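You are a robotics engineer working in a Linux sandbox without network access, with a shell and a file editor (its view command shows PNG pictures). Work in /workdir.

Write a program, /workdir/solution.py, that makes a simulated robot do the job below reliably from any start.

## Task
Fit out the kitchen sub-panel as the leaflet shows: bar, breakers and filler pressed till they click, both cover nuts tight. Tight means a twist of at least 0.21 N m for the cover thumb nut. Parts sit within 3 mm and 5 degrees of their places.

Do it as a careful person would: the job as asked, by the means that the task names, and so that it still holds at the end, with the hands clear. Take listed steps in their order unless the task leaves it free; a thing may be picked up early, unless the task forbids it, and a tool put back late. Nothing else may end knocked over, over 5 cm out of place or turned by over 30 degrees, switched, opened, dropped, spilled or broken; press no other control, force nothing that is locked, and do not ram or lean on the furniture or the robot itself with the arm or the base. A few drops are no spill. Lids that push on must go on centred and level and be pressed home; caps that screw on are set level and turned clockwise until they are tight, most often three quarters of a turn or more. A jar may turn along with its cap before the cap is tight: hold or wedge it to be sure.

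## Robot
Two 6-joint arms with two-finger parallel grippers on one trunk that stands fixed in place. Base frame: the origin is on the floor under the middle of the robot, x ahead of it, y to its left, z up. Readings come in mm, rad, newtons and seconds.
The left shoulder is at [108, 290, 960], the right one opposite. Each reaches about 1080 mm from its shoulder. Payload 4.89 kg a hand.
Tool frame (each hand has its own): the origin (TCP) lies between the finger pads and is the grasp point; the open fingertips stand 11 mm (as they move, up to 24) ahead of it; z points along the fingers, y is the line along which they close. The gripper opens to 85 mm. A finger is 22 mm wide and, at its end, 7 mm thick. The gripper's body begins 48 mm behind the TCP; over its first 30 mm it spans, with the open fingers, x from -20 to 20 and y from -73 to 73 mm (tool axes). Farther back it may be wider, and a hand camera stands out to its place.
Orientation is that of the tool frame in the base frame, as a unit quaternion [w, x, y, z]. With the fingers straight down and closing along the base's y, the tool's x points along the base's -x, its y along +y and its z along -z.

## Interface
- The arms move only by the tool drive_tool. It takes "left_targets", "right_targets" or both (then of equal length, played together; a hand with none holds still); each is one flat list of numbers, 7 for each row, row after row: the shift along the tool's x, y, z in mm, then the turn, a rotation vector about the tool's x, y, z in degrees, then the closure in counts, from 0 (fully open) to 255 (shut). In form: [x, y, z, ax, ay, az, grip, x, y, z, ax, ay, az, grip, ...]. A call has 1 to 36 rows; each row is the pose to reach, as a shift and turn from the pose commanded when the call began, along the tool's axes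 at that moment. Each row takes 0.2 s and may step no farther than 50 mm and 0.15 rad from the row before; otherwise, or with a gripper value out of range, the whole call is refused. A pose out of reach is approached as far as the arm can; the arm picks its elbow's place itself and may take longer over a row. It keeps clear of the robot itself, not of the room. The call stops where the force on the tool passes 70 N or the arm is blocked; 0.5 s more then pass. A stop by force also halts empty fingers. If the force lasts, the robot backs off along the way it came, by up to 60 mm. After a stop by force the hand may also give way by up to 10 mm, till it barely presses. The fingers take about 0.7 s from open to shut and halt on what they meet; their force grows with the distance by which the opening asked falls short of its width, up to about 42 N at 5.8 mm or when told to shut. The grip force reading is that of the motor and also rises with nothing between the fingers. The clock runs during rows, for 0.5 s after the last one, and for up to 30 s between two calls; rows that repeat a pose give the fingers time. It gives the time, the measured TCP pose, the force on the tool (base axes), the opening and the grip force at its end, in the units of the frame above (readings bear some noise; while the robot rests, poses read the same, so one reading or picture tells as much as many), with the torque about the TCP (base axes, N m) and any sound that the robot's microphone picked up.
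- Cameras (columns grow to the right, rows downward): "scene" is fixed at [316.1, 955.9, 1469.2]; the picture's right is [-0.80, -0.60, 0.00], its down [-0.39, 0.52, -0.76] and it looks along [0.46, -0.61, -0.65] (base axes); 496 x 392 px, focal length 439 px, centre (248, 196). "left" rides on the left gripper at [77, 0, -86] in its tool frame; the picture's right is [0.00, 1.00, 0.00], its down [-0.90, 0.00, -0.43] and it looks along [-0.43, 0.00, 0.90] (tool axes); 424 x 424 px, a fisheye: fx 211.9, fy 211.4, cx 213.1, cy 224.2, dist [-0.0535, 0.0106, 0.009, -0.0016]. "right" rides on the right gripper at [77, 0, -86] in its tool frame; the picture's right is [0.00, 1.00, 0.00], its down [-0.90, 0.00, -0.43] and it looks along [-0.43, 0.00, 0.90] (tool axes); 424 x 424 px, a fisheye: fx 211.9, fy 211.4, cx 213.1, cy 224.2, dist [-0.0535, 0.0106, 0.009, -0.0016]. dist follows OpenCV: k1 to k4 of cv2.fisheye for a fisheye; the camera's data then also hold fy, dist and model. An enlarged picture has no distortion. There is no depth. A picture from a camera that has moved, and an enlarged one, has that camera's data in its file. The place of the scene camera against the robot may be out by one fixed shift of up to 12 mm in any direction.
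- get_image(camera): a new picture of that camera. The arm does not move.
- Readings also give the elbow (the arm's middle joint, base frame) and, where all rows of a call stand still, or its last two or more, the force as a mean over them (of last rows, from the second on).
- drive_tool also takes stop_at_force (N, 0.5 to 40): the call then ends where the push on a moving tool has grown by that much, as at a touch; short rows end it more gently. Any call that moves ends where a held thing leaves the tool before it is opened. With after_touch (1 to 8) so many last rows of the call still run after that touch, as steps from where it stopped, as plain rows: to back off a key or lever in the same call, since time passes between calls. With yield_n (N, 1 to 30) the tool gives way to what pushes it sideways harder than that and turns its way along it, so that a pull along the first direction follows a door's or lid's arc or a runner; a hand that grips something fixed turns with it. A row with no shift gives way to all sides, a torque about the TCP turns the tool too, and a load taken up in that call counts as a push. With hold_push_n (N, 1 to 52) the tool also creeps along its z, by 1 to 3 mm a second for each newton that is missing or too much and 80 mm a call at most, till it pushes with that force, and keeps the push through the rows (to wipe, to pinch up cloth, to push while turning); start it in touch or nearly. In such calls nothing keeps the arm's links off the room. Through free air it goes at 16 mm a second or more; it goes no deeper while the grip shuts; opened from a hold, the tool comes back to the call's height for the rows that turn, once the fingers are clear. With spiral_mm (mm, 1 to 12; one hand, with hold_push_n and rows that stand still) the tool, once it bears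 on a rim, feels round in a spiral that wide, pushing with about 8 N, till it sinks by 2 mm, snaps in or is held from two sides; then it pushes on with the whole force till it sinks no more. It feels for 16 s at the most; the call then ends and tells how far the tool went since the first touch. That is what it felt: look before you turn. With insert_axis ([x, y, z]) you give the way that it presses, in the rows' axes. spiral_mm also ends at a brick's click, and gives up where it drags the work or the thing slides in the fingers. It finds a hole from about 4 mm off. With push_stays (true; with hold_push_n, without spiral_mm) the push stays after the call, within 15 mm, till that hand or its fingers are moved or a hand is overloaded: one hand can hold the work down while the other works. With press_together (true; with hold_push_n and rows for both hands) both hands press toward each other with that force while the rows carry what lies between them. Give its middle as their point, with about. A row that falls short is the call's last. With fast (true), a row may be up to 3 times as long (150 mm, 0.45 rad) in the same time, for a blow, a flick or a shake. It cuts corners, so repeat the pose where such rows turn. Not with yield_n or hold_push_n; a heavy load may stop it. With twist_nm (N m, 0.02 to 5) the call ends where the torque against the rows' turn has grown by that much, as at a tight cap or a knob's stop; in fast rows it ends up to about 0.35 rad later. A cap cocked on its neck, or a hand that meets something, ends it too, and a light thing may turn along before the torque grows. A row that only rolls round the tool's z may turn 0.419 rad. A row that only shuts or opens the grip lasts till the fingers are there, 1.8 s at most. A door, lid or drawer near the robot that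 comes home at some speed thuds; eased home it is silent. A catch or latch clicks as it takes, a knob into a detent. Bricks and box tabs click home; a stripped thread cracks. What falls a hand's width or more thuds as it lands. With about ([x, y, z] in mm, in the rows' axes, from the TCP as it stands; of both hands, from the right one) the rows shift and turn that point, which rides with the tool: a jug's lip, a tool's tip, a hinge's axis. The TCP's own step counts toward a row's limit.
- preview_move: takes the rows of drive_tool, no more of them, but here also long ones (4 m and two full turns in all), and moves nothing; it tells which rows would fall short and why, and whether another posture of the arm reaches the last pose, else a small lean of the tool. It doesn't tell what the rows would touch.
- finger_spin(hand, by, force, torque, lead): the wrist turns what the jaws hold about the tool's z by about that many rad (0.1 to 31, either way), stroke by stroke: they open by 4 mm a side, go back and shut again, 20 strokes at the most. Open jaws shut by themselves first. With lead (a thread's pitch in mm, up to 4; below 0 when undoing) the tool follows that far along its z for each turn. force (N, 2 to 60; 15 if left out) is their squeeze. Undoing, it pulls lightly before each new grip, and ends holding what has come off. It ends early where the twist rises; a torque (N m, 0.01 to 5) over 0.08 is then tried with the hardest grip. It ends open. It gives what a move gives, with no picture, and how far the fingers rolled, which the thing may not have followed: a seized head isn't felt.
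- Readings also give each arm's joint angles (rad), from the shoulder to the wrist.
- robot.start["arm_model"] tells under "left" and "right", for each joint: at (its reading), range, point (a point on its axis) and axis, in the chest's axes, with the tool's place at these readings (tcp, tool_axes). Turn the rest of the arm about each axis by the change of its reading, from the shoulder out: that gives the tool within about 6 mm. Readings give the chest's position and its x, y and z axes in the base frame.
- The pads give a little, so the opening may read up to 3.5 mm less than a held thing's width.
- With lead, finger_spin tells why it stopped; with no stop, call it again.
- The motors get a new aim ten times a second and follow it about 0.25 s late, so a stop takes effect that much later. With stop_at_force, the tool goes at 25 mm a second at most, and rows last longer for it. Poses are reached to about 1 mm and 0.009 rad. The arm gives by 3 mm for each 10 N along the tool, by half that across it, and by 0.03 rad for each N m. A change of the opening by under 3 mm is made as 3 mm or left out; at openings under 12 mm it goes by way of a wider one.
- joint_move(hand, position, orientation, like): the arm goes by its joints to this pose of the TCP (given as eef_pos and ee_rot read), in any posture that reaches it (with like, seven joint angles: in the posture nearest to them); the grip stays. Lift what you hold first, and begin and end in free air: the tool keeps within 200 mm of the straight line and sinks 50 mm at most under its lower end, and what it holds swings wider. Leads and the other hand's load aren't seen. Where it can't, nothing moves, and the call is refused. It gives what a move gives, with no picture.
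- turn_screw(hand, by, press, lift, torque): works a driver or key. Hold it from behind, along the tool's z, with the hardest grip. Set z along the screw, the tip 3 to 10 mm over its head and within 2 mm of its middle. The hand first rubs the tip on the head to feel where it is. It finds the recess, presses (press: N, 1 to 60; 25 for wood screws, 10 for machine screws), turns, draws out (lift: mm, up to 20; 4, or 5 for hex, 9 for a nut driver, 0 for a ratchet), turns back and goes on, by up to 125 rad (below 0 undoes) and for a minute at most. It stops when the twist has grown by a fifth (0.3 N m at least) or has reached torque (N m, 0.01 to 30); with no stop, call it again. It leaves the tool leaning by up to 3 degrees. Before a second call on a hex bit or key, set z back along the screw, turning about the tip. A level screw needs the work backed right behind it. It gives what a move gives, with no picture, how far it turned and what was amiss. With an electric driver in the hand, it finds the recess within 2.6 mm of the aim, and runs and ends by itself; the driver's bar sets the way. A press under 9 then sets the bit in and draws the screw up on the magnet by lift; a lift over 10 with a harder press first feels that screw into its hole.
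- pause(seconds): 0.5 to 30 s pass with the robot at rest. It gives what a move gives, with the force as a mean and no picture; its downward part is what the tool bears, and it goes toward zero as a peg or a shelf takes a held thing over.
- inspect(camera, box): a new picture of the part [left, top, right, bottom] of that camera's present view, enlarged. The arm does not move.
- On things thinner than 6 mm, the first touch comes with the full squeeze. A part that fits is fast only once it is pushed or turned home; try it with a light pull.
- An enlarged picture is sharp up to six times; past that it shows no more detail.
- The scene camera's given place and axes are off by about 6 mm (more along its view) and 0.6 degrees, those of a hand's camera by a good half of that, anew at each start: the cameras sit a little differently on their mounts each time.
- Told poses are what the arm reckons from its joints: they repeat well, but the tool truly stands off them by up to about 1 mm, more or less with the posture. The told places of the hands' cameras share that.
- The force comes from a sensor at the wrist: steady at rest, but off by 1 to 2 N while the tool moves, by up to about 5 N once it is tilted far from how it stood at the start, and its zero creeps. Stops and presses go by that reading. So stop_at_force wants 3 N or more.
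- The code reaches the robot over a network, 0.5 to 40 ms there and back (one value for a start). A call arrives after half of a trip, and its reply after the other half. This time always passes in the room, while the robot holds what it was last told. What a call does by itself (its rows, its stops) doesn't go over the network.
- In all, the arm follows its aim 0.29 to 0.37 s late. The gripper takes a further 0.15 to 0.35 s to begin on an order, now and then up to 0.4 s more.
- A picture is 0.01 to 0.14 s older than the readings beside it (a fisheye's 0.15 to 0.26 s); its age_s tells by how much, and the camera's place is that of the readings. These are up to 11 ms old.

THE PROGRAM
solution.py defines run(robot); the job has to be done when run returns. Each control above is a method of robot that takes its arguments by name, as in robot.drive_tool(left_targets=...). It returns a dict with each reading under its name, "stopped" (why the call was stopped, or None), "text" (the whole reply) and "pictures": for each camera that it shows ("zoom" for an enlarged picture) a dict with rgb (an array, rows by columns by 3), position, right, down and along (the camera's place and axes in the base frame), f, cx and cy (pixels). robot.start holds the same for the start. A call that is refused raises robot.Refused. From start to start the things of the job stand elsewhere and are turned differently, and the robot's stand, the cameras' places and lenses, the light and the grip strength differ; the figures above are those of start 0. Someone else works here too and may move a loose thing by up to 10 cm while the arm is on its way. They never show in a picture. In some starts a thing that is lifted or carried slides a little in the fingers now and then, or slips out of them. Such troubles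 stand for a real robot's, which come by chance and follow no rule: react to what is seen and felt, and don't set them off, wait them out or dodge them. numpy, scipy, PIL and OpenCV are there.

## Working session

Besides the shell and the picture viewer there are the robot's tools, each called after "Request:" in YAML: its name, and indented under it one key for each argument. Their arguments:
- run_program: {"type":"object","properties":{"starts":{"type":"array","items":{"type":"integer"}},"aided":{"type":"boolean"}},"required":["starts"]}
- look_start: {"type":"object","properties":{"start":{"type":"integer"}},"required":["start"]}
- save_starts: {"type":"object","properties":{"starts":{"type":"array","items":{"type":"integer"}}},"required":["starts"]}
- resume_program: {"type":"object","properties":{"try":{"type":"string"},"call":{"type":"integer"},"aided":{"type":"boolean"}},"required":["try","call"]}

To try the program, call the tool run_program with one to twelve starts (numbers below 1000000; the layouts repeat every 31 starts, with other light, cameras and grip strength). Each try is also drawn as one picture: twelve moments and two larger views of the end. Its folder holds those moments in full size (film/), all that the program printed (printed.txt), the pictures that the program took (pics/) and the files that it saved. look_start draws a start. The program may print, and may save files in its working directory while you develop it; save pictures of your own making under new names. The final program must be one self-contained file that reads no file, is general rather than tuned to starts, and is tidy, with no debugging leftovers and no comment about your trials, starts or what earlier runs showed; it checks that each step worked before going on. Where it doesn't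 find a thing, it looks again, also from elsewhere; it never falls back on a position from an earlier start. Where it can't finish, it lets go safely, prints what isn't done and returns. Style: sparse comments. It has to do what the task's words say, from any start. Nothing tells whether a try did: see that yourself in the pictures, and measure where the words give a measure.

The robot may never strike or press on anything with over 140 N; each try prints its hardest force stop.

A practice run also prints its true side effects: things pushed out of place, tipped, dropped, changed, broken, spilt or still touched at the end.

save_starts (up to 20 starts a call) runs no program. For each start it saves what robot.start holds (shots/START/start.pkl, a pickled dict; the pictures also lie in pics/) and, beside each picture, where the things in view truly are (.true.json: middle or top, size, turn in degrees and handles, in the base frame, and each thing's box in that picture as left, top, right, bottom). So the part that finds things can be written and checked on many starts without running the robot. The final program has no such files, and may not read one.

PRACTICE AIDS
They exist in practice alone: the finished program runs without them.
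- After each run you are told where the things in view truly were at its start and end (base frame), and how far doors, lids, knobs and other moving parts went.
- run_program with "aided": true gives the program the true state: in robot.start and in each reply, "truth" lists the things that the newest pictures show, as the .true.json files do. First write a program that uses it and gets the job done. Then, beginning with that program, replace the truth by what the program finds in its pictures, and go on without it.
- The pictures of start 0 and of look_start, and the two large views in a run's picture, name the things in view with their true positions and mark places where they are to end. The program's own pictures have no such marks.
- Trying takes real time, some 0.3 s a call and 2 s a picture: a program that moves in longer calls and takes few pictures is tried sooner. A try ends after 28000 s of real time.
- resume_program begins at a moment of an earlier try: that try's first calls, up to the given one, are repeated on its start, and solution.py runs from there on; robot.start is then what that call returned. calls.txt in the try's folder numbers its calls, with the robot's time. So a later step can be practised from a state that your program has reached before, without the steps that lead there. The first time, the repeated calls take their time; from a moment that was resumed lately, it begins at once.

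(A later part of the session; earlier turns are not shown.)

```bash
cd /workdir && cat src/a_geom.py src/b_arm.py src/c_shape.py src/d_parts.py
```

```text
"""Fits out the kitchen sub-panel: neutral bar, breakers, cover, filler plate, thumb nuts.

Lengths are in mm, angles in degrees unless named otherwise, poses are 4x4 matrices in the base frame.
"""
import collections
import contextlib
import functools
import itertools

import cv2
import numpy as np
from scipy.spatial.transform import Rotation

EX, EY, EZ = np.eye(3)
norm = np.linalg.norm


import sys; sys.path.insert(0, '/workdir/tmp'); from hooks import trace, keep, note  #DEV
class Trouble(Exception):
    """A step did not work out."""


# ---------------------------------------------------------------- poses

def pose(p=(0, 0, 0), R=None):
    T = np.eye(4)
    T[:3, 3] = p
    if R is not None:
        T[:3, :3] = R
    return T


def shift(x=0.0, y=0.0, z=0.0):
    return pose((x, y, z))


def rotation(vector):
    return cv2.Rodrigues(np.asarray(vector, float))[0]


def rotvec(R):
    return Rotation.from_matrix(R[:3, :3]).as_rotvec()


def turn(axis, angle):
    return pose(R=rotation(np.asarray(axis, float) * np.radians(angle)))


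def inv(T):
    R = T[:3, :3].T
    return pose(-R @ T[:3, 3], R)


def apply(T, points):
    return np.asarray(points, float) @ T[:3, :3].T + T[:3, 3]


def unit(v):
    return v / (norm(v, axis=-1, keepdims=True) + 1e-12)


def cross(a, b):
    return np.array([a[1] * b[2] - a[2] * b[1], a[2] * b[0] - a[0] * b[2], a[0] * b[1] - a[1] * b[0]])


def frame(p, z, x):
    z = unit(np.asarray(z, float))
    x = unit(x - z * (x @ z))
    return pose(p, np.column_stack([x, cross(z, x), z]))


def angle_between(a, b):
    return np.degrees(np.arccos(np.clip(a @ b / (norm(a) * norm(b)), -1, 1)))


def gap(A, B):
    """Distance and angle between two poses."""
    cos = (np.sum(A[:3, :3] * B[:3, :3]) - 1) / 2
    return norm(A[:3, 3] - B[:3, 3]), np.degrees(np.arccos(np.clip(cos, -1, 1)))


def within(A, B, distance, angle):
    return bool(np.all(np.less(gap(A, B), (distance, angle))))


def heading(T):
    return np.degrees(np.arctan2(T[1, 0], T[0, 0]))


def blend(A, B, s):
    R = rotation(rotvec(A)) @ rotation(s * rotvec(A[:3, :3].T @ B[:3, :3]))
    return pose(A[:3, 3] + s * (B[:3, 3] - A[:3, 3]), R)


DOWN = turn(EY, 180)


class Boxes:
    """A set of oriented boxes: middles c, axes R (as columns), half sizes h."""

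    def __init__(self, c=(), R=(), h=()):
        self.c = np.reshape(np.asarray(c, float), (-1, 3))
        self.R = np.reshape(np.asarray(R, float), (-1, 3, 3))
        self.h = np.reshape(np.asarray(h, float), (-1, 3))

    @classmethod
    def spans(cls, rows):
        a = np.array([r[:6] for r in rows], float).reshape(-1, 3, 2)
        return cls(a.mean(2), np.tile(np.eye(3), (len(a), 1, 1)), np.abs(a[:, :, 1] - a[:, :, 0]) / 2)

    @classmethod
    def rod(cls, a, b, side, half):
        T = frame((a + b) / 2, b - a, side)
        return cls(T[:3, 3], T[:3, :3], (half[0], half[1], norm(b - a) / 2))

    @classmethod
    def join(cls, sets):
        sets = list(sets) or [cls()]
        return cls(*(np.concatenate([getattr(s, k) for s in sets]) for k in "cRh"))

    def __add__(self, other):
        return Boxes.join([self, other])

    def __len__(self):
        return len(self.c)

    def __getitem__(self, i):
        return Boxes(self.c[i], self.R[i], self.h[i])

    def at(self, T):
        return Boxes(apply(T, self.c), T[:3, :3] @ self.R, self.h)

    def grown(self, by):
        return Boxes(self.c, self.R, np.maximum(self.h + by, 0.01))

    def corners(self):
        signs = np.array(list(itertools.product((-1, 1), repeat=3)))
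        return (self.c[:, None] + (signs * self.h[:, None]) @ self.R.transpose(0, 2, 1)).reshape(-1, 3)

    def extents(self):
        return (np.abs(self.R) @ self.h[:, :, None])[:, :, 0]

    def clearance(self, other, far=15.0):
        """Least separation from the other boxes, at most far; below 0 where they overlap."""
        d = other.c[None] - self.c[:, None]
        i, j = np.nonzero((np.abs(d) - self.extents()[:, None] - other.extents()[None]).max(2) < far)
        if not len(i):
            return far
        A, B = self.R[i].transpose(0, 2, 1), other.R[j].transpose(0, 2, 1)
        edge = np.cross(A[:, :, None], B[:, None]).reshape(-1, 9, 3)
        axes = np.concatenate([A, B, edge], 1)
        size = norm(axes, axis=2)
        apart = (np.abs(axes @ d[i, j][:, :, None]) - np.abs(axes @ self.R[i]) @ self.h[i][:, :, None]
                 - np.abs(axes @ other.R[j]) @ other.h[j][:, :, None])[:, :, 0]
        return min(far, np.where(size > 1e-3, apart / (size + 1e-12), -1e9).max(1).min())

    def cast(self, eye, rays):
        """For each ray from the eye: after how many of its lengths it meets a box (inf for never), and which."""
        if not len(self) or not len(rays):
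            return np.full(len(rays), np.inf), np.zeros(len(rays), int)
        middle = unit(unit(rays).mean(0))
        spread = np.arccos(np.clip((unit(rays) @ middle).min(), -1, 1))
        reach = norm(self.c - eye, axis=1)
        cone = np.arcsin(np.minimum(norm(self.h, axis=1) / reach, 1))
        off = np.arccos(np.clip((self.c - eye) @ middle / reach, -1, 1))
        index = np.nonzero((off < spread + cone) | (cone > 1.57) | (off == off.min()))[0]
        near = self[index]
        o = (eye - near.c)[:, None] @ near.R
        d = rays @ near.R + 1e-9
        t0, t1 = (-near.h[:, None] - o) / d, (near.h[:, None] - o) / d
        lo, hi = np.minimum(t0, t1), np.maximum(t0, t1)
        enter = np.maximum(np.maximum(lo[..., 0], lo[..., 1]), lo[..., 2])
        leave = np.minimum(np.minimum(hi[..., 0], hi[..., 1]), hi[..., 2])
        enter = np.where((enter < leave) & (leave > 0), enter, np.inf)
        return enter.min(0), index[enter.argmin(0)]

    def hide(self, eye, points):
        return self.cast(eye, points - eye)[0] < 1


from a_geom import *  #DEV
# ---------------------------------------------------------------- the arms

class Kinematics:
    """Closed-form kinematics of one arm, elbow up and wrist outward."""

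    def __init__(self, model, chest):
        p = np.array(model["point"])
        normal, tool = np.array(model["axis"][1]), np.array(model["tool_axes"][2])
        self.side = np.sign(p[0, 1])
        self.base = p[0] + chest
        self.upper, self.fore = norm(cross(p[3] - p[1], normal)), norm(cross(p[4] - p[3], normal))
        self.offset = (p[5] - p[0]) @ normal
        self.wrist = abs((p[6] - p[5]) @ np.array(model["axis"][5]))
        self.hand = (np.array(model["tcp"]) - p[5]) @ tool
        self.range = np.array(model["range"])[[0, 1, 3, 4, 5, 6]]

    def solve(self, T, spare=6.0):
        """Joint angles (rad) for a tool pose with some reach to spare, or None. Below 0, joint limits are ignored."""
        z = T[:3, 2]
        W = T[:3, 3] - self.hand * z - self.base
        r = np.hypot(W[0], W[1])
        if r < abs(self.offset) + 60:
            return None
        phi = np.arctan2(W[1], W[0]) - np.arcsin(self.offset / r)
        u, n = np.array([np.cos(phi), np.sin(phi), 0]), np.array([-np.sin(phi), np.cos(phi), 0])
        if abs(z @ n) > 0.94:
            return None
        e = unit(cross(z, n))
        out, up = (W - self.wrist * e) @ u, W[2] - self.wrist * e[2]
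        d = np.hypot(out, up)
        if not 250 < d < self.upper + self.fore - spare:
            return None
        elbow = np.arccos(min((d * d - self.upper ** 2 - self.fore ** 2) / (2 * self.upper * self.fore), 1))
        lift = np.arctan2(out, up) - np.arctan2(self.fore * np.sin(elbow), self.upper + self.fore * np.cos(elbow))
        pitch = lift + elbow - np.arctan2(-e[2], e @ u)
        roll = np.arctan2(-cross(e, T[:3, 0]) @ z, -e @ T[:3, 0])
        q = np.array([-self.side * phi, lift, elbow, pitch, np.pi / 2 + self.side * np.arcsin(z @ n), -self.side * roll])
        return q if spare < 0 or np.all((q > self.range[:, 0] + 0.04) & (q < self.range[:, 1] - 0.04)) else None

    def chain(self, q):
        """Tool pose, the arm plane's normal and the places of the joints."""
        phi = -self.side * q[0]
        u, n = np.array([np.cos(phi), np.sin(phi), 0]), np.array([-np.sin(phi), np.cos(phi), 0])
        elbow = self.base + self.upper * (u * np.sin(q[1]) + EZ * np.cos(q[1]))
        first = elbow + self.fore * (u * np.sin(q[1] + q[2]) + EZ * np.cos(q[1] + q[2]))
        a = q[1] + q[2] - q[3]
        e = u * np.cos(a) - EZ * np.sin(a)
        second = first + self.offset * n
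        third = second + self.wrist * e
        lean = self.side * (q[4] - np.pi / 2)
        z = cross(n, e) * np.cos(lean) + n * np.sin(lean)
        x = -e * np.cos(q[5]) + self.side * cross(z, e) * np.sin(q[5])
        return frame(third + self.hand * z, z, x), n, e, (elbow, first, second, third)

    def links(self, q):
        T, n, e, (elbow, first, second, third) = self.chain(q)
        out = n * np.sign(self.offset)
        return Boxes.join([Boxes.rod(elbow, first, n, (48, 48)),
                           Boxes.rod(first - 62 * out, second, e, (42, 42)),
                           Boxes.rod(second - 62 * e, third, n, (42, 42)),
                           Boxes.rod(third - 62 * T[:3, 2], third + 100 * T[:3, 2], e, (42, 42))])


def fingertip(width):
    """How far the fingertips stand ahead of the TCP at an opening."""
    return np.sqrt(57.5 ** 2 - (width / 2 - 5.7) ** 2) - 33


from b_arm import *  #DEV
# ---------------------------------------------------------------- shapes

class Edges:
    """Short pieces of a shape's edges.

    p is a piece's middle, t its half span, n and m are the normals of the faces that meet there,
    light points to the brighter side where that is known, and rim pieces show only in outline.
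    """

    def __init__(self, piece=7.0):
        self.rows, self.piece = [], piece

    def line(self, a, b, n, m=None, light=(0, 0, 0), rim=0):
        a, b = np.asarray(a, float), np.asarray(b, float)
        count = max(1, round(norm(b - a) / self.piece))
        t = (b - a) / count
        for i in range(count):
            self.rows.append((a + t * (i + 0.5), t / 2, n, n if m is None else m, light, (rim,) * 3))
        return self

    def polygon(self, corners, light=0):
        corners = np.asarray(corners, float)
        for a, b in zip(corners, np.roll(corners, 1, 0)):
            inward = unit(cross(EZ, b - a))
            self.line(a, b, EZ, light=light * inward * np.sign(inward @ (corners.mean(0) - a)))
        return self

    def patch(self, x0, x1, y0, y1, z, light=0):
        return self.polygon([(x0, y0, z), (x1, y0, z), (x1, y1, z), (x0, y1, z)], light)

    def block(self, *span, foot=True, bevel=0.0):
        s = np.reshape(span[:6], (3, 2))
        for k, i, j in itertools.product(range(3), range(2), range(2)):
            u, v = (k + 1) % 3, (k + 2) % 3
            a, b = np.zeros((2, 3))
            a[[k, u, v]], b[[k, u, v]] = (s[k, 0], s[u, i], s[v, j]), (s[k, 1], s[u, i], s[v, j])
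            n, m = np.eye(3)[u] * (2 * i - 1), np.eye(3)[v] * (2 * j - 1)
            low = min(n[2], m[2]) < 0
            if foot or not low:
                inset = 0 if low else 0.25 * bevel * (n + m)
                self.line(a - inset, b - inset, n, m, rim=bevel > 0 and not low)
        return self

    def ring(self, centre, axis, radius, count=6, light=0, wall=False):
        T = frame(centre, axis, EX if abs(axis[0]) < 0.5 else EY)
        for a in np.arange(count) * 2 * np.pi / count:
            out = T[:3, :2] @ (np.cos(a), np.sin(a))
            self.rows.append((centre + out * radius, cross(axis, out) * radius * min(np.pi / count, 0.2), axis,
                              out if wall else axis, -light * out, (0, 0, 0)))
        return self

    def wall(self, x, y, z0, z1, radius):
        for a in np.arange(24) * 15.0:
            out, n, m = (turn(EZ, a + d)[:3, 0] for d in (0, -7.5, 7.5))
            self.line((x, y, z0) + out * radius, (x, y, z1) + out * radius, n, m, rim=1)
        return self

    def done(self):
        self.p, self.t, self.n, self.m, self.light, rim = np.array(self.rows, float).transpose(1, 0, 2)
        self.rim = rim[:, 0] > 0
        return self


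from c_shape import *  #DEV
# ---------------------------------------------------------------- the parts
# A part's frame is the one it has when fitted: x to the back of the box, y to the left, z up from its foot.

PITCH = 25.4
LEAFLET = (("40", 0.5), ("GF", 2), ("20", 3), ("15", 4), ("GF", 5), ("20", 7), ("20", 8), ("15", 9))
FILLER_SLOT = 6
STUDS = ((45, 132), (45, -132))


def slot_y(slot):
    return (4.5 - slot) * PITCH


class Grasp:
    """G is the tool's pose in the part's frame. A rough grasp does not lie flat on the part's faces."""

    def __init__(self, G, width, merit=0.0, rough=False):
        self.G, self.width, self.merit, self.rough = G, width, merit, rough


def from_above(width, tip, x=0.0, ys=(0,), yaws=(90, -90)):
    return [Grasp(shift(x, y, tip + fingertip(width)) @ turn(EZ, yaw) @ DOWN, width) for y in ys for yaw in yaws]


class Kind:
    """A sort of thing.

    paints are (box, tone), the most telling first; pinches are (closing axis, box to pinch);
    rests are the directions that can point up; twins are turns after which it looks much the same;
    holds are the grasps that it is fitted with.
    """

    def __init__(self, name, spans, edges, paints=(), pinches=(), rests=(), twins=(), holds=()):
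        self.name, self.pinches, self.twins, self.holds = name, pinches, twins, holds
        self.solid, self.edges = Boxes.spans(spans), edges.done()
        corners = self.solid.corners()
        self.middle, self.radius = (corners.max(0) + corners.min(0)) / 2, norm(np.ptp(corners, axis=0)) / 2
        self.rests = [frame((0, 0, 0), up, EX if abs(up[0]) < 0.5 else EY).T for up in rests]
        spots = [(p, n, tone) for span, tone in paints for p, n in face_spots(span)
                 if not (np.abs(p + n - self.solid.c) < self.solid.h + 0.5).all(1).any()]
        if spots:
            self.spots, self.normals, self.tones = (np.array(column) for column in zip(*spots))
            self.colour = paints[0][1]
            self.marks = [(Boxes.spans([span]), tone) for span, tone in paints[:1 if self.colour == GREY else 2]]

    def resting(self, rest, yaw=0.0):
        """Its pose on the plane z = 0, with its middle over the origin."""
        T = turn(EZ, yaw) @ rest
        middle = apply(T, self.middle)
        return shift(-middle[0], -middle[1], -self.solid.at(T).corners()[:, 2].min()) @ T


def face_spots(span):
    s = np.reshape(span, (3, 2))
    grid = [lo + (hi - lo) * (np.arange(n) + 0.5) / n for lo, hi in s for n in [int(np.sqrt((hi - lo) / 2.8) + 0.1)]]
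    for k, i in itertools.product(range(3), range(2)):
        for p in itertools.product(*(grid[j] if j != k else [s[k, i]] for j in range(3))):
            yield np.array(p), np.eye(3)[k] * (2 * i - 1)


GREY, WHITE, DARK, RED, GREEN, BLUE = range(6)


def make_breaker(name, colour, half):
    body, cap = (-37, 37, -half, half, 0, 44), (-22, 22, -half, half, 44, 60)
    toggle = (4, 12, 6 - half, half - 6, 60, 69)
    edges = Edges(9).block(*body).block(*cap, bevel=1.5).block(*toggle, bevel=1.2)
    return Kind(name, [body, cap, toggle], edges, [(cap, colour), (body, DARK), (toggle, DARK)],
                [(0, cap), (0, body), (1, (-30, 30, -half, half, 6, 44)), (1, cap)], [EZ, EY, -EY, EX, -EX],
                [turn(EZ, 180)], from_above(44, 46, ys=(0, -4)))


def make_bar():
    body = (-6, 6, -65, 65, 0, 20)
    edges = Edges(12).block(*body)
    for side, k in itertools.product((-1, 1), range(10)):
        edges.ring(np.array([6 * side, (k - 4.5) * 12, 11.2]), side * EX, 2.86, 4, -1)
    for k in range(10):
        edges.ring(np.array([0, (k - 4.5) * 12, 20.3]), EZ, 3.8, 4)
    middle = (-6, 6, -50, 50, 0, 20)
    return Kind("bar", [body], edges, [(body, GREY)], [(0, middle), (2, middle)], [EZ, EX, -EX, -EZ],
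                [shift(z=10) @ turn(EY, a) @ shift(z=-10) for a in (-10, 10, *range(20, 360, 20))]
                + [shift(y=y) for y in (-24, -12, 12, 24)], from_above(12, 11, ys=(0, -10, 10, -20, 20)))


def make_filler():
    plug, flange = (-22.4, 22.4, -12.1, 12.1, 0, 9), (-27.2, 27.2, -12.1, 12.1, 9, 12)
    knob = (-8, 8, -12, 12, 12, 30)
    edges = Edges(8).block(*plug).block(*flange).block(*knob, bevel=1.5)
    return Kind("filler", [plug, flange, knob], edges, [(flange, GREY), (plug, GREY), (knob, GREY)],
                [(0, knob), (1, (-8, 8, -12, 12, 0, 30))], [EZ, EY, -EY, -EZ], holds=from_above(16, 14))


def make_nut():
    edges = Edges().wall(0, 0, 4, 16, 13.5)
    edges.ring(16 * EZ, EZ, 13.4, 14, wall=True).ring(4 * EZ, -EZ, 13.4, 14, wall=True)
    edges.ring(16 * EZ, EZ, 3.2, 6, -1).ring(0 * EZ, -EZ, 8, 8, wall=True)
    spans = [(-13, 13, -4, 4, 4, 16), (-4, 4, -13, 13, 4, 16), (-9.6, 9.6, -9.6, 9.6, 4, 16), (-6, 6, -6, 6, 0, 4)]
    return Kind("nut", spans, edges, [(spans[2], DARK)], [(0, (-13.4, 13.4, -4, 4, 4, 16))], [EZ, EY, -EY, -EZ],
                [shift(z=20) @ turn(EX, 180)], from_above(26.8, 5, yaws=range(0, 360, 30)))


def make_cover():
    handle = (12.3, 26.3, -30, 30, 3, 28)
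    edges = Edges(14).patch(-95, 95, -155, 155, 3).patch(-55.7, -9.8, -128, 128, 3)
    edges.patch(49, 75, -75, 75, 3, 1).block(*handle, bevel=1.5)
    for x, y in STUDS:
        edges.ring(np.array([x, y, 3]), EZ, 3.75, 8)
    spans = [handle, (-95, -55.7, -155, 155, 0, 3), (-9.8, 95, -155, 155, 0, 3),
             (-56, -9, 128, 155, 0, 3), (-56, -9, -155, -128, 0, 3)]
    return Kind("cover", spans, edges, [(span, GREY) for span in spans[:3]], rests=[EZ], holds=from_above(14, 5, 19.3))


def make_box():
    edges = Edges(8)
    for name, slot in LEAFLET:
        half = (PITCH if name == "40" else PITCH / 2) - 0.9
        edges.patch(14, 31, slot_y(slot) - half, slot_y(slot) + half, 22.7, 1)
    for x, y in STUDS:
        edges.wall(x, y, 62, 73, 3).ring(np.array([x, y, 74]), EZ, 3, 8, wall=True)
        edges.polygon([(x + 8.1 * np.cos(a), y + 8.1 * np.sin(a), 58) for a in np.arange(6) * np.pi / 3], 1)
    edges.piece = 12
    holder = (46, 70, -72, 72, 3, 27)
    edges.block(*holder, foot=False).patch(51.4, 64.6, -65.5, 65.5, 27)
    spans = [(-95, -92, -155, 155, 0, 58), (92, 95, -155, 155, 0, 58), (-95, 95, 152, 155, 0, 58),
             (-95, 95, -155, -152, 0, 58), (-95, 95, -155, 155, 0, 3), (-78, 32, -130, 130, 0, 22), holder]
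    spans += [(x - r, x + r, y - r, y + r, 0, top) for x, y in STUDS for r, top in ((6, 57), (2, 74))]
    return Kind("box", spans, edges)


KINDS = {k.name: k for k in (make_breaker("40", GREEN, 24.9), make_breaker("GF", WHITE, 12.2),
                             make_breaker("20", RED, 12.2), make_breaker("15", BLUE, 12.2),
                             make_bar(), make_filler(), make_nut(), make_cover(), make_box())}

# What is fixed round the box, in its frame: board, table, wooden stops, whatever lies beside the board, leaflet.
BOARD = (-225.5, 309.5, -410, 410, -9, 0)
FIXTURES = Boxes.spans([BOARD, (-290, 420, -900, 700, -700, -9), (-175, -165, -50, -10, 0, 8),
                        (-178, -162, 19, 31, 0, 8), (-178, -162, -91, -79, 0, 8), (-60, 60, 156, 170, 0, 14),
                        (-60, 60, -170, -156, 0, 14), (81, 95, 216, 370, 0, 12), (-189, -174, 216, 370, 0, 12),
                        (-280, 160, -800, -428, -9, 32)]
                       ) + Boxes.rod(np.array([112, 0, 0]), np.array([305, 0, 265]), EY, (212, 4))
CLUTTER = Boxes.spans([(-270, 200, -430, 430, 0, 72)])
```

```bash
cd /workdir && cat src/e_view.py src/f_hand.py src/g_fit.py
```

```text
from d_parts import *  #DEV
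# ---------------------------------------------------------------- pictures

def chroma(image):
    """Red against blue, and green against both."""
    r, g, b = np.moveaxis(image / (image.sum(-1, keepdims=True) + 20), -1, 0)
    return np.stack([r - b, 1.5 * g - 0.75 * (r + b)], -1)


def ramp(value, zero, one):
    return np.clip((value - zero) / (one - zero), 0, 1)


def camera_pose(picture):
    u, _, w = np.linalg.svd(np.column_stack([picture[k] for k in ("right", "down", "along")]))
    return pose(picture["position"], u @ w)


class View:
    """An enlarged picture of a hand camera, taken with the tool at a pose.

    mount (the camera's correction) and grey (how it shows a grey as dark as the board) are shared by all its views.
    screen holds the fingers.
    """

    def __init__(self, picture, tool, mount, grey, screen):
        self.told, self.tool = camera_pose(picture), tool
        self.mount, self.grey, self.screen = mount, grey, screen
        self.f, self.centre = picture["f"], np.array([picture["cx"], picture["cy"]]) - 0.5
        self.image = cv2.GaussianBlur(np.asarray(picture["rgb"], np.float32), (0, 0), 0.7)
        self.size = np.array(self.image.shape[1::-1])

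    @property
    def T(self):
        return self.told @ self.mount

    def project(self, points):
        q = apply(inv(self.T), points)
        depth = np.maximum(q[..., 2], 1e-3)
        return self.centre + self.f * q[..., :2] / depth[..., None], depth

    def inside(self, uv, border=2):
        return (uv[..., 0] > border) & (uv[..., 1] > border) & \
            (uv[..., 0] < self.size[0] - 1 - border) & (uv[..., 1] < self.size[1] - 1 - border)

    def rays(self, uv):
        d = (np.asarray(uv, float) - self.centre) / self.f
        return unit(np.concatenate([d, np.ones(d.shape[:-1] + (1,))], -1)) @ self.T[:3, :3].T

    def sample(self, image, uv):
        flat = uv.reshape(len(uv), -1, 2).astype(np.float32)
        got = cv2.remap(image, flat, None, cv2.INTER_LINEAR, borderMode=cv2.BORDER_REPLICATE)
        return got.reshape(uv.shape[:-1] + image.shape[2:])

    def tones(self):
        """How much each pixel looks like each tone, from 0 to 255."""
        image = cv2.GaussianBlur(self.image, (0, 0), 0.8) * (40 / self.grey).astype(np.float32)
        (warm, green), level = np.moveaxis(chroma(image), 2, 0), image.mean(2)
        neutral = ramp(np.hypot(warm, green), 0.11, 0.05)
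        tones = {GREY: neutral, WHITE: neutral * ramp(level, 62, 100), DARK: neutral * ramp(level, 130, 80),
                 RED: ramp(-green, 0.1, 0.2) * ramp(warm, 0.1, 0.25), GREEN: ramp(green, 0.06, 0.16),
                 BLUE: ramp(-warm, 0.1, 0.2)}
        return (255 * np.array([tones[t] for t in sorted(tones)])).astype(np.uint8)

    def contours(self):
        """For eight directions, each pixel's distance to the next edge that runs that way, in quarter pixels."""
        image = cv2.GaussianBlur(self.image, (0, 0), 1.0) * (40 / self.grey).astype(np.float32)
        cues = np.dstack([np.log(image.mean(2) + 15), 2.5 * chroma(image)])
        dx, dy = (cv2.Sobel(cues, -1, *d) * 125 for d in ((1, 0), (0, 1)))
        best = (dx * dx + dy * dy).argmax(2)[..., None]
        dx, dy = (np.take_along_axis(d, best, 2)[..., 0] for d in (dx, dy))
        edge = cv2.Canny(dx.astype(np.int16), dy.astype(np.int16), 24, 48, L2gradient=True) > 0
        way = np.arctan2(dx, -dy) * 8 / np.pi
        far = [cv2.distanceTransform(1 - (edge & (np.abs((way - k + 4) % 8 - 4) < 1)).astype(np.uint8), cv2.DIST_L2, 3)
               for k in range(8)]
        return np.minimum(4 * np.array(far), 255).astype(np.uint8)

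    def pixels(self, uv):
        """Rows and columns next to picture points."""
        return tuple(np.clip(uv[..., k] + 0.5, 0, self.size[k] - 1).astype(np.intp) for k in (1, 0))

    def visible(self, edges, solid, T, screen):
        eye = apply(inv(T), self.T[:3, 3])
        to_eye = unit(eye - edges.p)
        a, b = (to_eye * edges.n).sum(1), (to_eye * edges.m).sum(1)
        facing = np.where(edges.rim, a * b < 0, np.maximum(a, b) > 0.12)
        facing &= np.abs((to_eye * unit(edges.t)).sum(1)) < 0.95
        i = np.nonzero(facing & self.inside(self.project(apply(T, edges.p))[0], 5))[0]
        near = edges.p[i] + 1.2 * to_eye[i]
        i = i[~solid.grown(-0.3).hide(eye, near)]
        return i[~(self.screen + screen).hide(self.T[:3, 3], apply(T, edges.p[i]))]

    def match(self, edges, i, T, reach):
        """Finds the picture's edge next to each piece.

        Returns the normals of the planes through the eye and the edges found, and weights (0 where there is none).
        """
        X, span = apply(T, edges.p[i]), edges.t[i] @ T[:3, :3].T
        (uv, depth), (end, _) = self.project(X), self.project(X + span)
        along = end - uv
        across = unit(along)[:, ::-1] * (1, -1)
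        scale = self.f / depth
        step = np.clip(reach * scale / 8, 0.5, 1.5)
        offsets = np.arange(-11, 12) * step[:, None]
        grid = (uv[:, None, None] + offsets[:, :, None, None] * across[:, None, None]
                + np.linspace(-0.75, 0.75, 5)[:, None] * along[:, None, None])
        profile = self.sample(self.image, grid).mean(2)
        slope = (profile[:, 2:] - profile[:, :-2]) / (2 * step[:, None, None])
        level = profile[:, 1:-1].mean(2) + 25
        hue = slope - profile[:, 1:-1] * (slope.mean(2) / level)[..., None]
        strength = np.sqrt((slope ** 2).mean(2) + 3 * (hue ** 2).mean(2))
        a, b, c = strength[:, :-2], strength[:, 1:-1], strength[:, 2:]
        peak = (b >= a) & (b > c) & (b / level[:, 1:-1] > 0.012) & (b > 0.9)
        side = np.sign(np.round(((self.project(X + edges.light[i] @ T[:3, :3].T)[0] - uv) * across).sum(1), 6))
        peak &= side[:, None] * slope[:, 1:-1].mean(2) >= 0
        place = offsets[:, 2:-2] + step[:, None] * 0.5 * (a - c) / np.minimum(a - 2 * b + c, -1e-6)
        sure = np.minimum(b / level[:, 1:-1] / 0.06, 1)
        sigma = np.maximum(reach * scale, 2.0)[:, None] * 0.6
        merit = np.where(peak, (sure + 0.15 * b / (b.max(1, keepdims=True) + 1e-6))
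                         * np.exp(-0.5 * (place / sigma) ** 2), 0)
        k = (np.arange(len(i)), merit.argmax(1))
        found = uv + np.where(merit[k] > 0, place[k], 0)[:, None] * across
        plane = unit(np.cross(self.rays(found), self.rays(found + unit(along))))
        weight = np.where(merit[k] > 0.01, sure[k], 0) * np.clip(norm(along, axis=1) / 3, 0.3, 1)
        return plane, weight


def nudge(T, step, centre):
    """The pose shifted by step[:3] and turned by step[3:] (rad) about a centre."""
    R = rotation(step[3:])
    return pose(centre + step[:3] + R @ (T[:3, 3] - centre), R @ T[:3, :3])


from e_view import *  #DEV
# ---------------------------------------------------------------- the hands

class Link:
    """The robot, its newest readings and the number of clicks heard so far."""

    def __init__(self, robot):
        self.robot, self.reply, self.clicks = robot, robot.start, 0

    def call(self, control, **arguments):
        try:
            self.reply = getattr(self.robot, control)(**arguments)
        except self.robot.Refused as refusal:
            raise Trouble(f"{control} was refused: {refusal}") from None
        trace(control, arguments, self.reply)  #DEV
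        heard = " ".join(line for line in self.reply["text"].splitlines() if line.startswith("heard"))
        self.clicks += "snap" in heard or "click" in heard
        return self.reply


@functools.lru_cache(maxsize=None)
def jaws(width):
    """The two fingers in the tool frame, their ends first."""
    tip, y = fingertip(width), width / 2
    side = [(-11, 11, y, y + 7.5, tip - 6, tip), (-11, 11, y, y + 14, tip - 36, tip - 6),
            (-8, 8, y + 14, y + 21, tip - 38, tip - 22), (-19.5, 19.5, max(y - 3, 0), y + 16, tip - 60, tip - 38),
            (-13, 13, y + 16, y + 31, tip - 56, tip - 40), (-20, 20, 0, y * 0.7 + 44, tip - 74, tip - 56),
            (-20, 20, 0, max(y + 31, 68), -112, tip - 74)]
    return Boxes.spans([(x0, x1, s * y0, s * y1, z0, z1) for x0, x1, y0, y1, z0, z1 in side for s in (-1, 1)])


class Hand:
    """An arm with its gripper and camera.

    bias takes its pose readings to where its camera places things; aim is the pose last commanded, as it would read.
    """

    def __init__(self, link, name):
        self.link, self.name = link, name
        start = link.robot.start
        self.arm = Kinematics(start["arm_model"][name], np.array(start["chest position"]))
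        self.lens = start["pictures"][name]
        self.aim, self.bias, self.pairs = self.told, np.eye(4), []
        self.camera = inv(self.told) @ camera_pose(self.lens)
        self.mount, self.grey = np.eye(4), np.full(3, 45.0)
        self.palm = (Boxes.spans([(-40, 40, -40, 40, -160, -72), (0, 75, -20, 20, -135, -105)])
                     + Boxes.spans([(-20, 20, -20, 20, -30, 3)]).at(self.camera))
        self.closure = 0
        self.load = Boxes()

    def reading(self, what):
        return self.link.reply[f"{self.name}_{what}"]

    @property
    def told(self):
        return pose(self.reading("eef_pos"), Rotation.from_quat(np.roll(self.reading("ee_rot"), -1)).as_matrix())

    @property
    def T(self):
        return self.bias @ self.told

    @property
    def aimed(self):
        return self.bias @ self.aim

    @property
    def width(self):
        return self.reading("grip_width")

    def outfit(self, width=None):
        """Gripper, camera and load in the tool frame."""
        return jaws(int(np.clip(self.width if width is None else width, 0, 85))) + self.palm + self.load

    def figure(self, q, outfit):
        return outfit.at(self.arm.chain(q)[0]) + self.arm.links(q)

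    def body(self, T=None, outfit=None, spare=-20):
        """Hand and arm at a pose, as they stand if none is given. None if it is out of reach."""
        T = self.T if T is None else T
        q = self.arm.solve(T, spare)
        return None if q is None else (self.outfit() if outfit is None else outfit).at(T) + self.arm.links(q)

    def room(self, T, obstacles, outfit=None, spare=6.0):
        body = self.body(T, outfit, spare)
        return -np.inf if body is None else body.clearance(obstacles)

    # -- moving

    def play(self, poses, **options):
        """Runs rows through the poses. Returns why the call was stopped, if it was."""
        for first in range(0, len(poses), 36):
            here, before = inv(self.aimed), self.told
            steps = [here @ T for T in poses[first:first + 36]]
            rows = [(*D[:3, 3], *np.degrees(rotvec(D)), self.closure) for D in steps]
            stopped = self.link.call("drive_tool", **{self.name + "_targets": np.ravel(rows).tolist()}, **options)["stopped"]
            aim, told = self.aim @ steps[-1], self.told
            if stopped:
                way = unit((aim - self.aim)[:3, 3])
                aim[:3, 3] += way * (way @ (told - aim)[:3, 3])
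            lost = not within(aim, told, 2.5, 1.5)
            self.aim = blend(aim, told, 1 if lost else 0.2 * (not stopped and gap(before, told)[0] > 1))
            if stopped:
                return stopped
        return None

    def glide(self, T, step=30.0):
        distance, angle = gap(self.aimed, T)
        count = int(max(distance, 5 * angle) / step) + 1
        self.follow([blend(self.aimed, T, (i + 1) / count) for i in range(count)])

    def follow(self, poses):
        stopped = self.play(poses + poses[-1:] * 3)
        if not stopped and gap(self.T, poses[-1])[0] > 2:
            stopped = gap(self.T, poses[-1])[0] < 40 and self.play(poses[-1:] * 3)
        if stopped or not within(self.T, poses[-1], 12, 5):
            raise Trouble(f"the {self.name} hand did not arrive: {stopped or 'out of reach'}")

    def feel(self, T, force, slowly=6.0, step=1.0):
        """Goes straight to a pose, the last of the way slowly. True if it stops at a touch."""
        A = self.aimed
        length = max(gap(A, T)[0], 0.5)
        marks = np.r_[np.arange(5, length - slowly, 5.0), np.arange(length, max(length - slowly, 0), -step)[::-1]]
        return bool(self.play([blend(A, T, mark / length) for mark in marks] + [T, T], stop_at_force=force))

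    def inward(self, T):
        return unit((self.arm.base - T[:3, 3]) * (1, 1, 0))

    def raised(self, T, height):
        """The pose lifted to a height, drawn toward the shoulder as far as need be."""
        options = [pose(self.inward(T) * pull + EZ * (height - T[2, 3])) @ T for pull in range(0, 200, 15)]
        return next((P for P in options if self.arm.solve(P, 3) is not None), options[0])

    def sweep(self, qa, qb):
        A, B = self.arm.chain(qa)[0], self.arm.chain(qb)[0]
        count = int(max(gap(A, B)[0] / 42, gap(A, B)[1] / 7.2, abs(qb[5] - qa[5]) / 0.2)) + 1
        while True:
            qs = [qa + (qb - qa) * (i + 1) / count for i in range(count)]
            poses = [self.arm.chain(q)[0] for q in qs]
            if all(within(a, b, 44, 7.6) for a, b in zip([A] + poses, poses)):
                return list(zip(poses, qs))
            count += 1 + count // 8

    def travel(self, goal, *obstacles):
        """Goes to a pose through free air, over the obstacles if need be."""
        here, outfit = self.aimed, self.outfit()
        ends = [self.arm.solve(here, -20), self.arm.solve(goal, 0)]
        if any(q is None for q in ends):
            raise Trouble("a pose is out of reach")
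        margins = [min(14, *(self.figure(q, outfit).clearance(boxes) for q in ends)) - 2 for boxes in obstacles]
        top = max(here[2, 3], goal[2, 3])
        for lift in (None, 0, 40, 90, 150, 230):
            via = [] if lift is None else [self.arm.solve(self.raised(T, top + lift), 0) for T in (here, goal)]
            if any(q is None for q in via):
                continue
            stops, rows = [ends[0], *via, ends[1]], []
            for qa, qb in zip(stops, stops[1:]):
                leg = self.sweep(qa, qb)
                rows += leg + leg[-1:]
            if all(self.figure(q, outfit).clearance(boxes) >= margin
                   for _, q in rows for boxes, margin in zip(obstacles, margins)):
                return self.follow([T for T, _ in rows[:-2]] + [goal])
        raise Trouble(f"no free way for the {self.name} hand")

    def grip(self, width):
        self.closure = int(np.clip((85.2 - width) * 3, 0, 255))
        self.play([self.aimed])

    def spin(self, **options):
        reply = self.link.call("finger_spin", hand=self.name, **options)
        self.aim, self.closure = self.told, int((85.2 - self.width) * 3)
        return reply["text"]

    # -- looking

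    def snap(self, point, span):
        """An enlarged picture of what lies within span around a point."""
        lens, d = self.lens, apply(inv(self.T @ self.camera @ self.mount), point)
        off = np.arctan2(norm(d[:2]), d[2])
        radius = off * np.polyval([*lens["dist"][::-1], 1], off ** 2)
        size = np.array(lens["rgb"].shape[1::-1]) - 1
        half = np.clip(lens["f"] * np.arctan(span / 2 / norm(d)), size[0] / 12, size[0] / 2.3)
        middle = np.clip((lens["cx"], lens["cy"]) + lens["f"] * radius * unit(d[:2]), half, size - half)
        reply = self.link.robot.inspect(camera=self.name, box=[*(middle - half).tolist(), *(middle + half).tolist()])
        keep(reply, self)  #DEV
        picture = reply["pictures"]["zoom"]
        self.reconcile(camera_pose(picture))
        tool = camera_pose(picture) @ inv(self.camera)
        return View(picture, tool, self.mount, self.grey, jaws(round(min(self.width, 85))).at(tool).grown(1.5))

    def reconcile(self, camera):
        """Works out the bias, and the camera's place on the hand, from all the pairs of readings so far."""
        self.pairs.append((self.told, camera))
        A = np.vstack([np.hstack([T[:3, :3], np.eye(3)]) for T, _ in self.pairs] + [0.2 * np.eye(6)[3:]])
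        x = np.linalg.lstsq(A, np.concatenate([(C - T)[:3, 3] for T, C in self.pairs] + [np.zeros(3)]), rcond=None)[0]
        R = Rotation.from_matrix([T[:3, :3].T @ C[:3, :3] for T, C in self.pairs]).mean().as_matrix()
        self.camera, self.bias = pose(x[:3], R), pose(x[3:])

    def viewpoint(self, point, back, distance, obstacles, yaw=None):
        """A tool pose that puts the camera at a distance from a point, in the direction back. None if there is none."""
        wish = heading(self.T @ DOWN) if yaw is None else yaw
        for extra in (0, 30, -30, 60, -60, 90, -90, 130, -130, 180):
            T = frame((0, 0, 0), -back, -turn(EZ, wish + extra)[:3, 0]) @ turn(EY, 10)
            T[:3, 3] = point + distance * back - T[:3, :3] @ self.camera[:3, 3]
            if self.room(T, obstacles) > 14:
                return T
        return None


def direction(azimuth, slope):
    return (turn(EZ, azimuth) @ turn(EY, slope))[:3, 2]


from f_hand import *  #DEV
# ---------------------------------------------------------------- fitting shapes to pictures

FREE, LEVEL = (20, 20, 20, 15, 15, 15), (20, 20, 20, 0.02, 0.02, 10)


def refine(kind, T, views, screen=Boxes(), reaches=(3, 2, 1.4, 1), slack=FREE, axes=np.eye(3), apparent=None):
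    """Draws a pose onto the edges in the views. Returns it, and the share of its edges that were found.

    slack tells how far the pose may shift along and turn about the axes.
    Given the pose as it is apparent in each view alone, the camera's mount is corrected as well.
    """
    give = np.kron(np.eye(4), axes) * np.r_[slack[:3], np.radians(slack[3:]), np.repeat((4, 0.01), 3)]
    size = 12 if apparent else 6
    prior, moved = np.linalg.inv(give @ give.T)[:size, :size], np.zeros(size)
    seen, hits = [], [np.zeros(0)]
    for n, reach in enumerate((*reaches, None)):
        if n % 3 == 0:
            seen = [(v, i) for v in views for i in [v.visible(kind.edges, kind.solid, T, screen)] if len(i) > 3]
        centre, H, g = apply(T, kind.middle), prior.copy(), prior @ moved
        for view, i in seen:
            first = apparent and n == 0
            plane, w = view.match(kind.edges, i, apparent[view] if first else T, reach or 1)
            X = apply(T, kind.edges.p[i])
            r = ((X - view.T[:3, 3]) * plane).sum(1)
            pixel = norm(centre - view.T[:3, 3]) / view.f
            if reach is None:
                hits.append((w > 0) * np.exp(-0.5 * (r / (0.3 + 0.5 * pixel)) ** 2))
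                continue
            C = view.T
            J = np.hstack([plane, np.cross(X - centre, plane), -plane @ C[:3, :3],
                           -np.cross(X - C[:3, 3], plane) @ C[:3, :3]])[:, :size]
            w = w / (1 if first else 1 + (r / (0.5 * reach)) ** 2) ** 2 / (0.3 + pixel) ** 2
            H += J.T @ (J * w[:, None])
            g += J.T @ (w * r)
        if reach is not None:
            step = -np.linalg.solve(H, g)
            moved += step
            T = nudge(T, step[:6], centre)
            if apparent:
                views[0].mount[:] = views[0].mount @ pose(step[6:9], rotation(step[9:]))
    hits = np.concatenate(hits)
    return T, hits.sum() / max(len(hits), 20)


def spot_pattern(view, image, patches, heights, yaws, step=2.5, half=150):
    """Where a flat pattern of patches (x0, x1, y0, y1, value) fits an image of the view best, and how well."""
    x0, x1, y0, y1, _ = patches[0]
    x, y = np.meshgrid(np.arange(x0, x1, step), np.arange(y0, y1, step))
    pattern = np.zeros(x.shape + image.shape[2:], np.float32)
    for a, b, c, d, value in patches:
        pattern[(x >= a) & (x <= b) & (y >= c) & (y <= d)] = value
    lens = np.array([[view.f, 0, view.centre[0]], [0, view.f, view.centre[1]], [0, 0, 1]])
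    eye, along = view.T[:3, 3], view.T[:3, 2]
    best = (None, -1.0)
    for z, yaw in itertools.product(heights, yaws):
        plane = pose(eye + along * (z - eye[2]) / along[2]) @ turn(EZ, yaw) @ shift(-half * step, -half * step)
        warp = lens @ (inv(view.T) @ plane)[:3, [0, 1, 3]] * (step, step, 1)
        plan = cv2.warpPerspective(image, warp, (2 * half, 2 * half), flags=cv2.INTER_LINEAR | cv2.WARP_INVERSE_MAP)
        plan += np.random.default_rng(0).normal(0, 0.01, plan.shape).astype(np.float32)
        _, score, _, (i, j) = cv2.minMaxLoc(cv2.matchTemplate(plan, pattern, cv2.TM_CCOEFF_NORMED))
        if score > best[1]:
            best = plane @ shift(i * step - x0, j * step - y0), score
    return best


def spot_box(view, near=None):
    """The box's pose in one view, from its row of coloured slot labels, or None."""
    hues = {RED: (0.2, -0.14), GREEN: (-0.07, 0.22), BLUE: (-0.18, -0.02), WHITE: (0, 0)}
    patches = [(2, 43, -138, 138, 0)]
    for name, slot in LEAFLET:
        half = PITCH if name == "40" else PITCH / 2
        patches.append((14, 31, slot_y(slot) - half, slot_y(slot) + half, hues[KINDS[name].colour]))
    image = chroma(view.image)
    T = spot_pattern(view, image, patches, range(715, 850, 30), range(-32, 33, 4))[0] if near is None else near @ shift(z=22.7)
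    T, score = spot_pattern(view, image, patches, T[2, 3] + np.arange(-18, 19, 4.5), heading(T) + np.arange(-2, 3), 2.0, 170)
    note('box score', score)  #DEV
    return refine(KINDS["box"], T @ shift(z=-22.7), [view], slack=LEVEL)[0] if score > 0.5 else None


def spot_cover(view, level):
    """The cover's rough pose from its bright plate and dark window, or None."""
    image = np.sqrt(view.image.min(2) / 255)
    patches = [(-107, 107, -167, 167, 0), (-95, 95, -155, 155, 1), (-55.7, -9.8, -128, 128, 0), (12, 26, -30, 30, 0)]
    T, _ = spot_pattern(view, image, patches, [level], range(0, 360, 6), 5.0, 80)
    T, score = spot_pattern(view, image, patches, [level], heading(T) + np.arange(-4, 5))
    note('cover score', score)  #DEV
    return T @ shift(z=-3) if score > 0.5 else None


def measure_grey(view, box):
    """The colour of the box's grey floor at the brightness of the board."""
    def colours(xs):
        uv = view.project(apply(box, [(x, y, 0) for x in xs for y in range(-120, 121, 8)]))[0]
        return view.sample(view.image, uv[None])[0][view.inside(uv)]

    grey, board = np.median(colours(range(-55, -30, 5)), 0), colours(range(-220, -110, 8))
    brown = chroma(board * 40 / grey)[:, 0] > 0.1
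    return grey * (np.median(board[brown].mean(1)) / grey.mean() if brown.sum() > 30 else 1)
```

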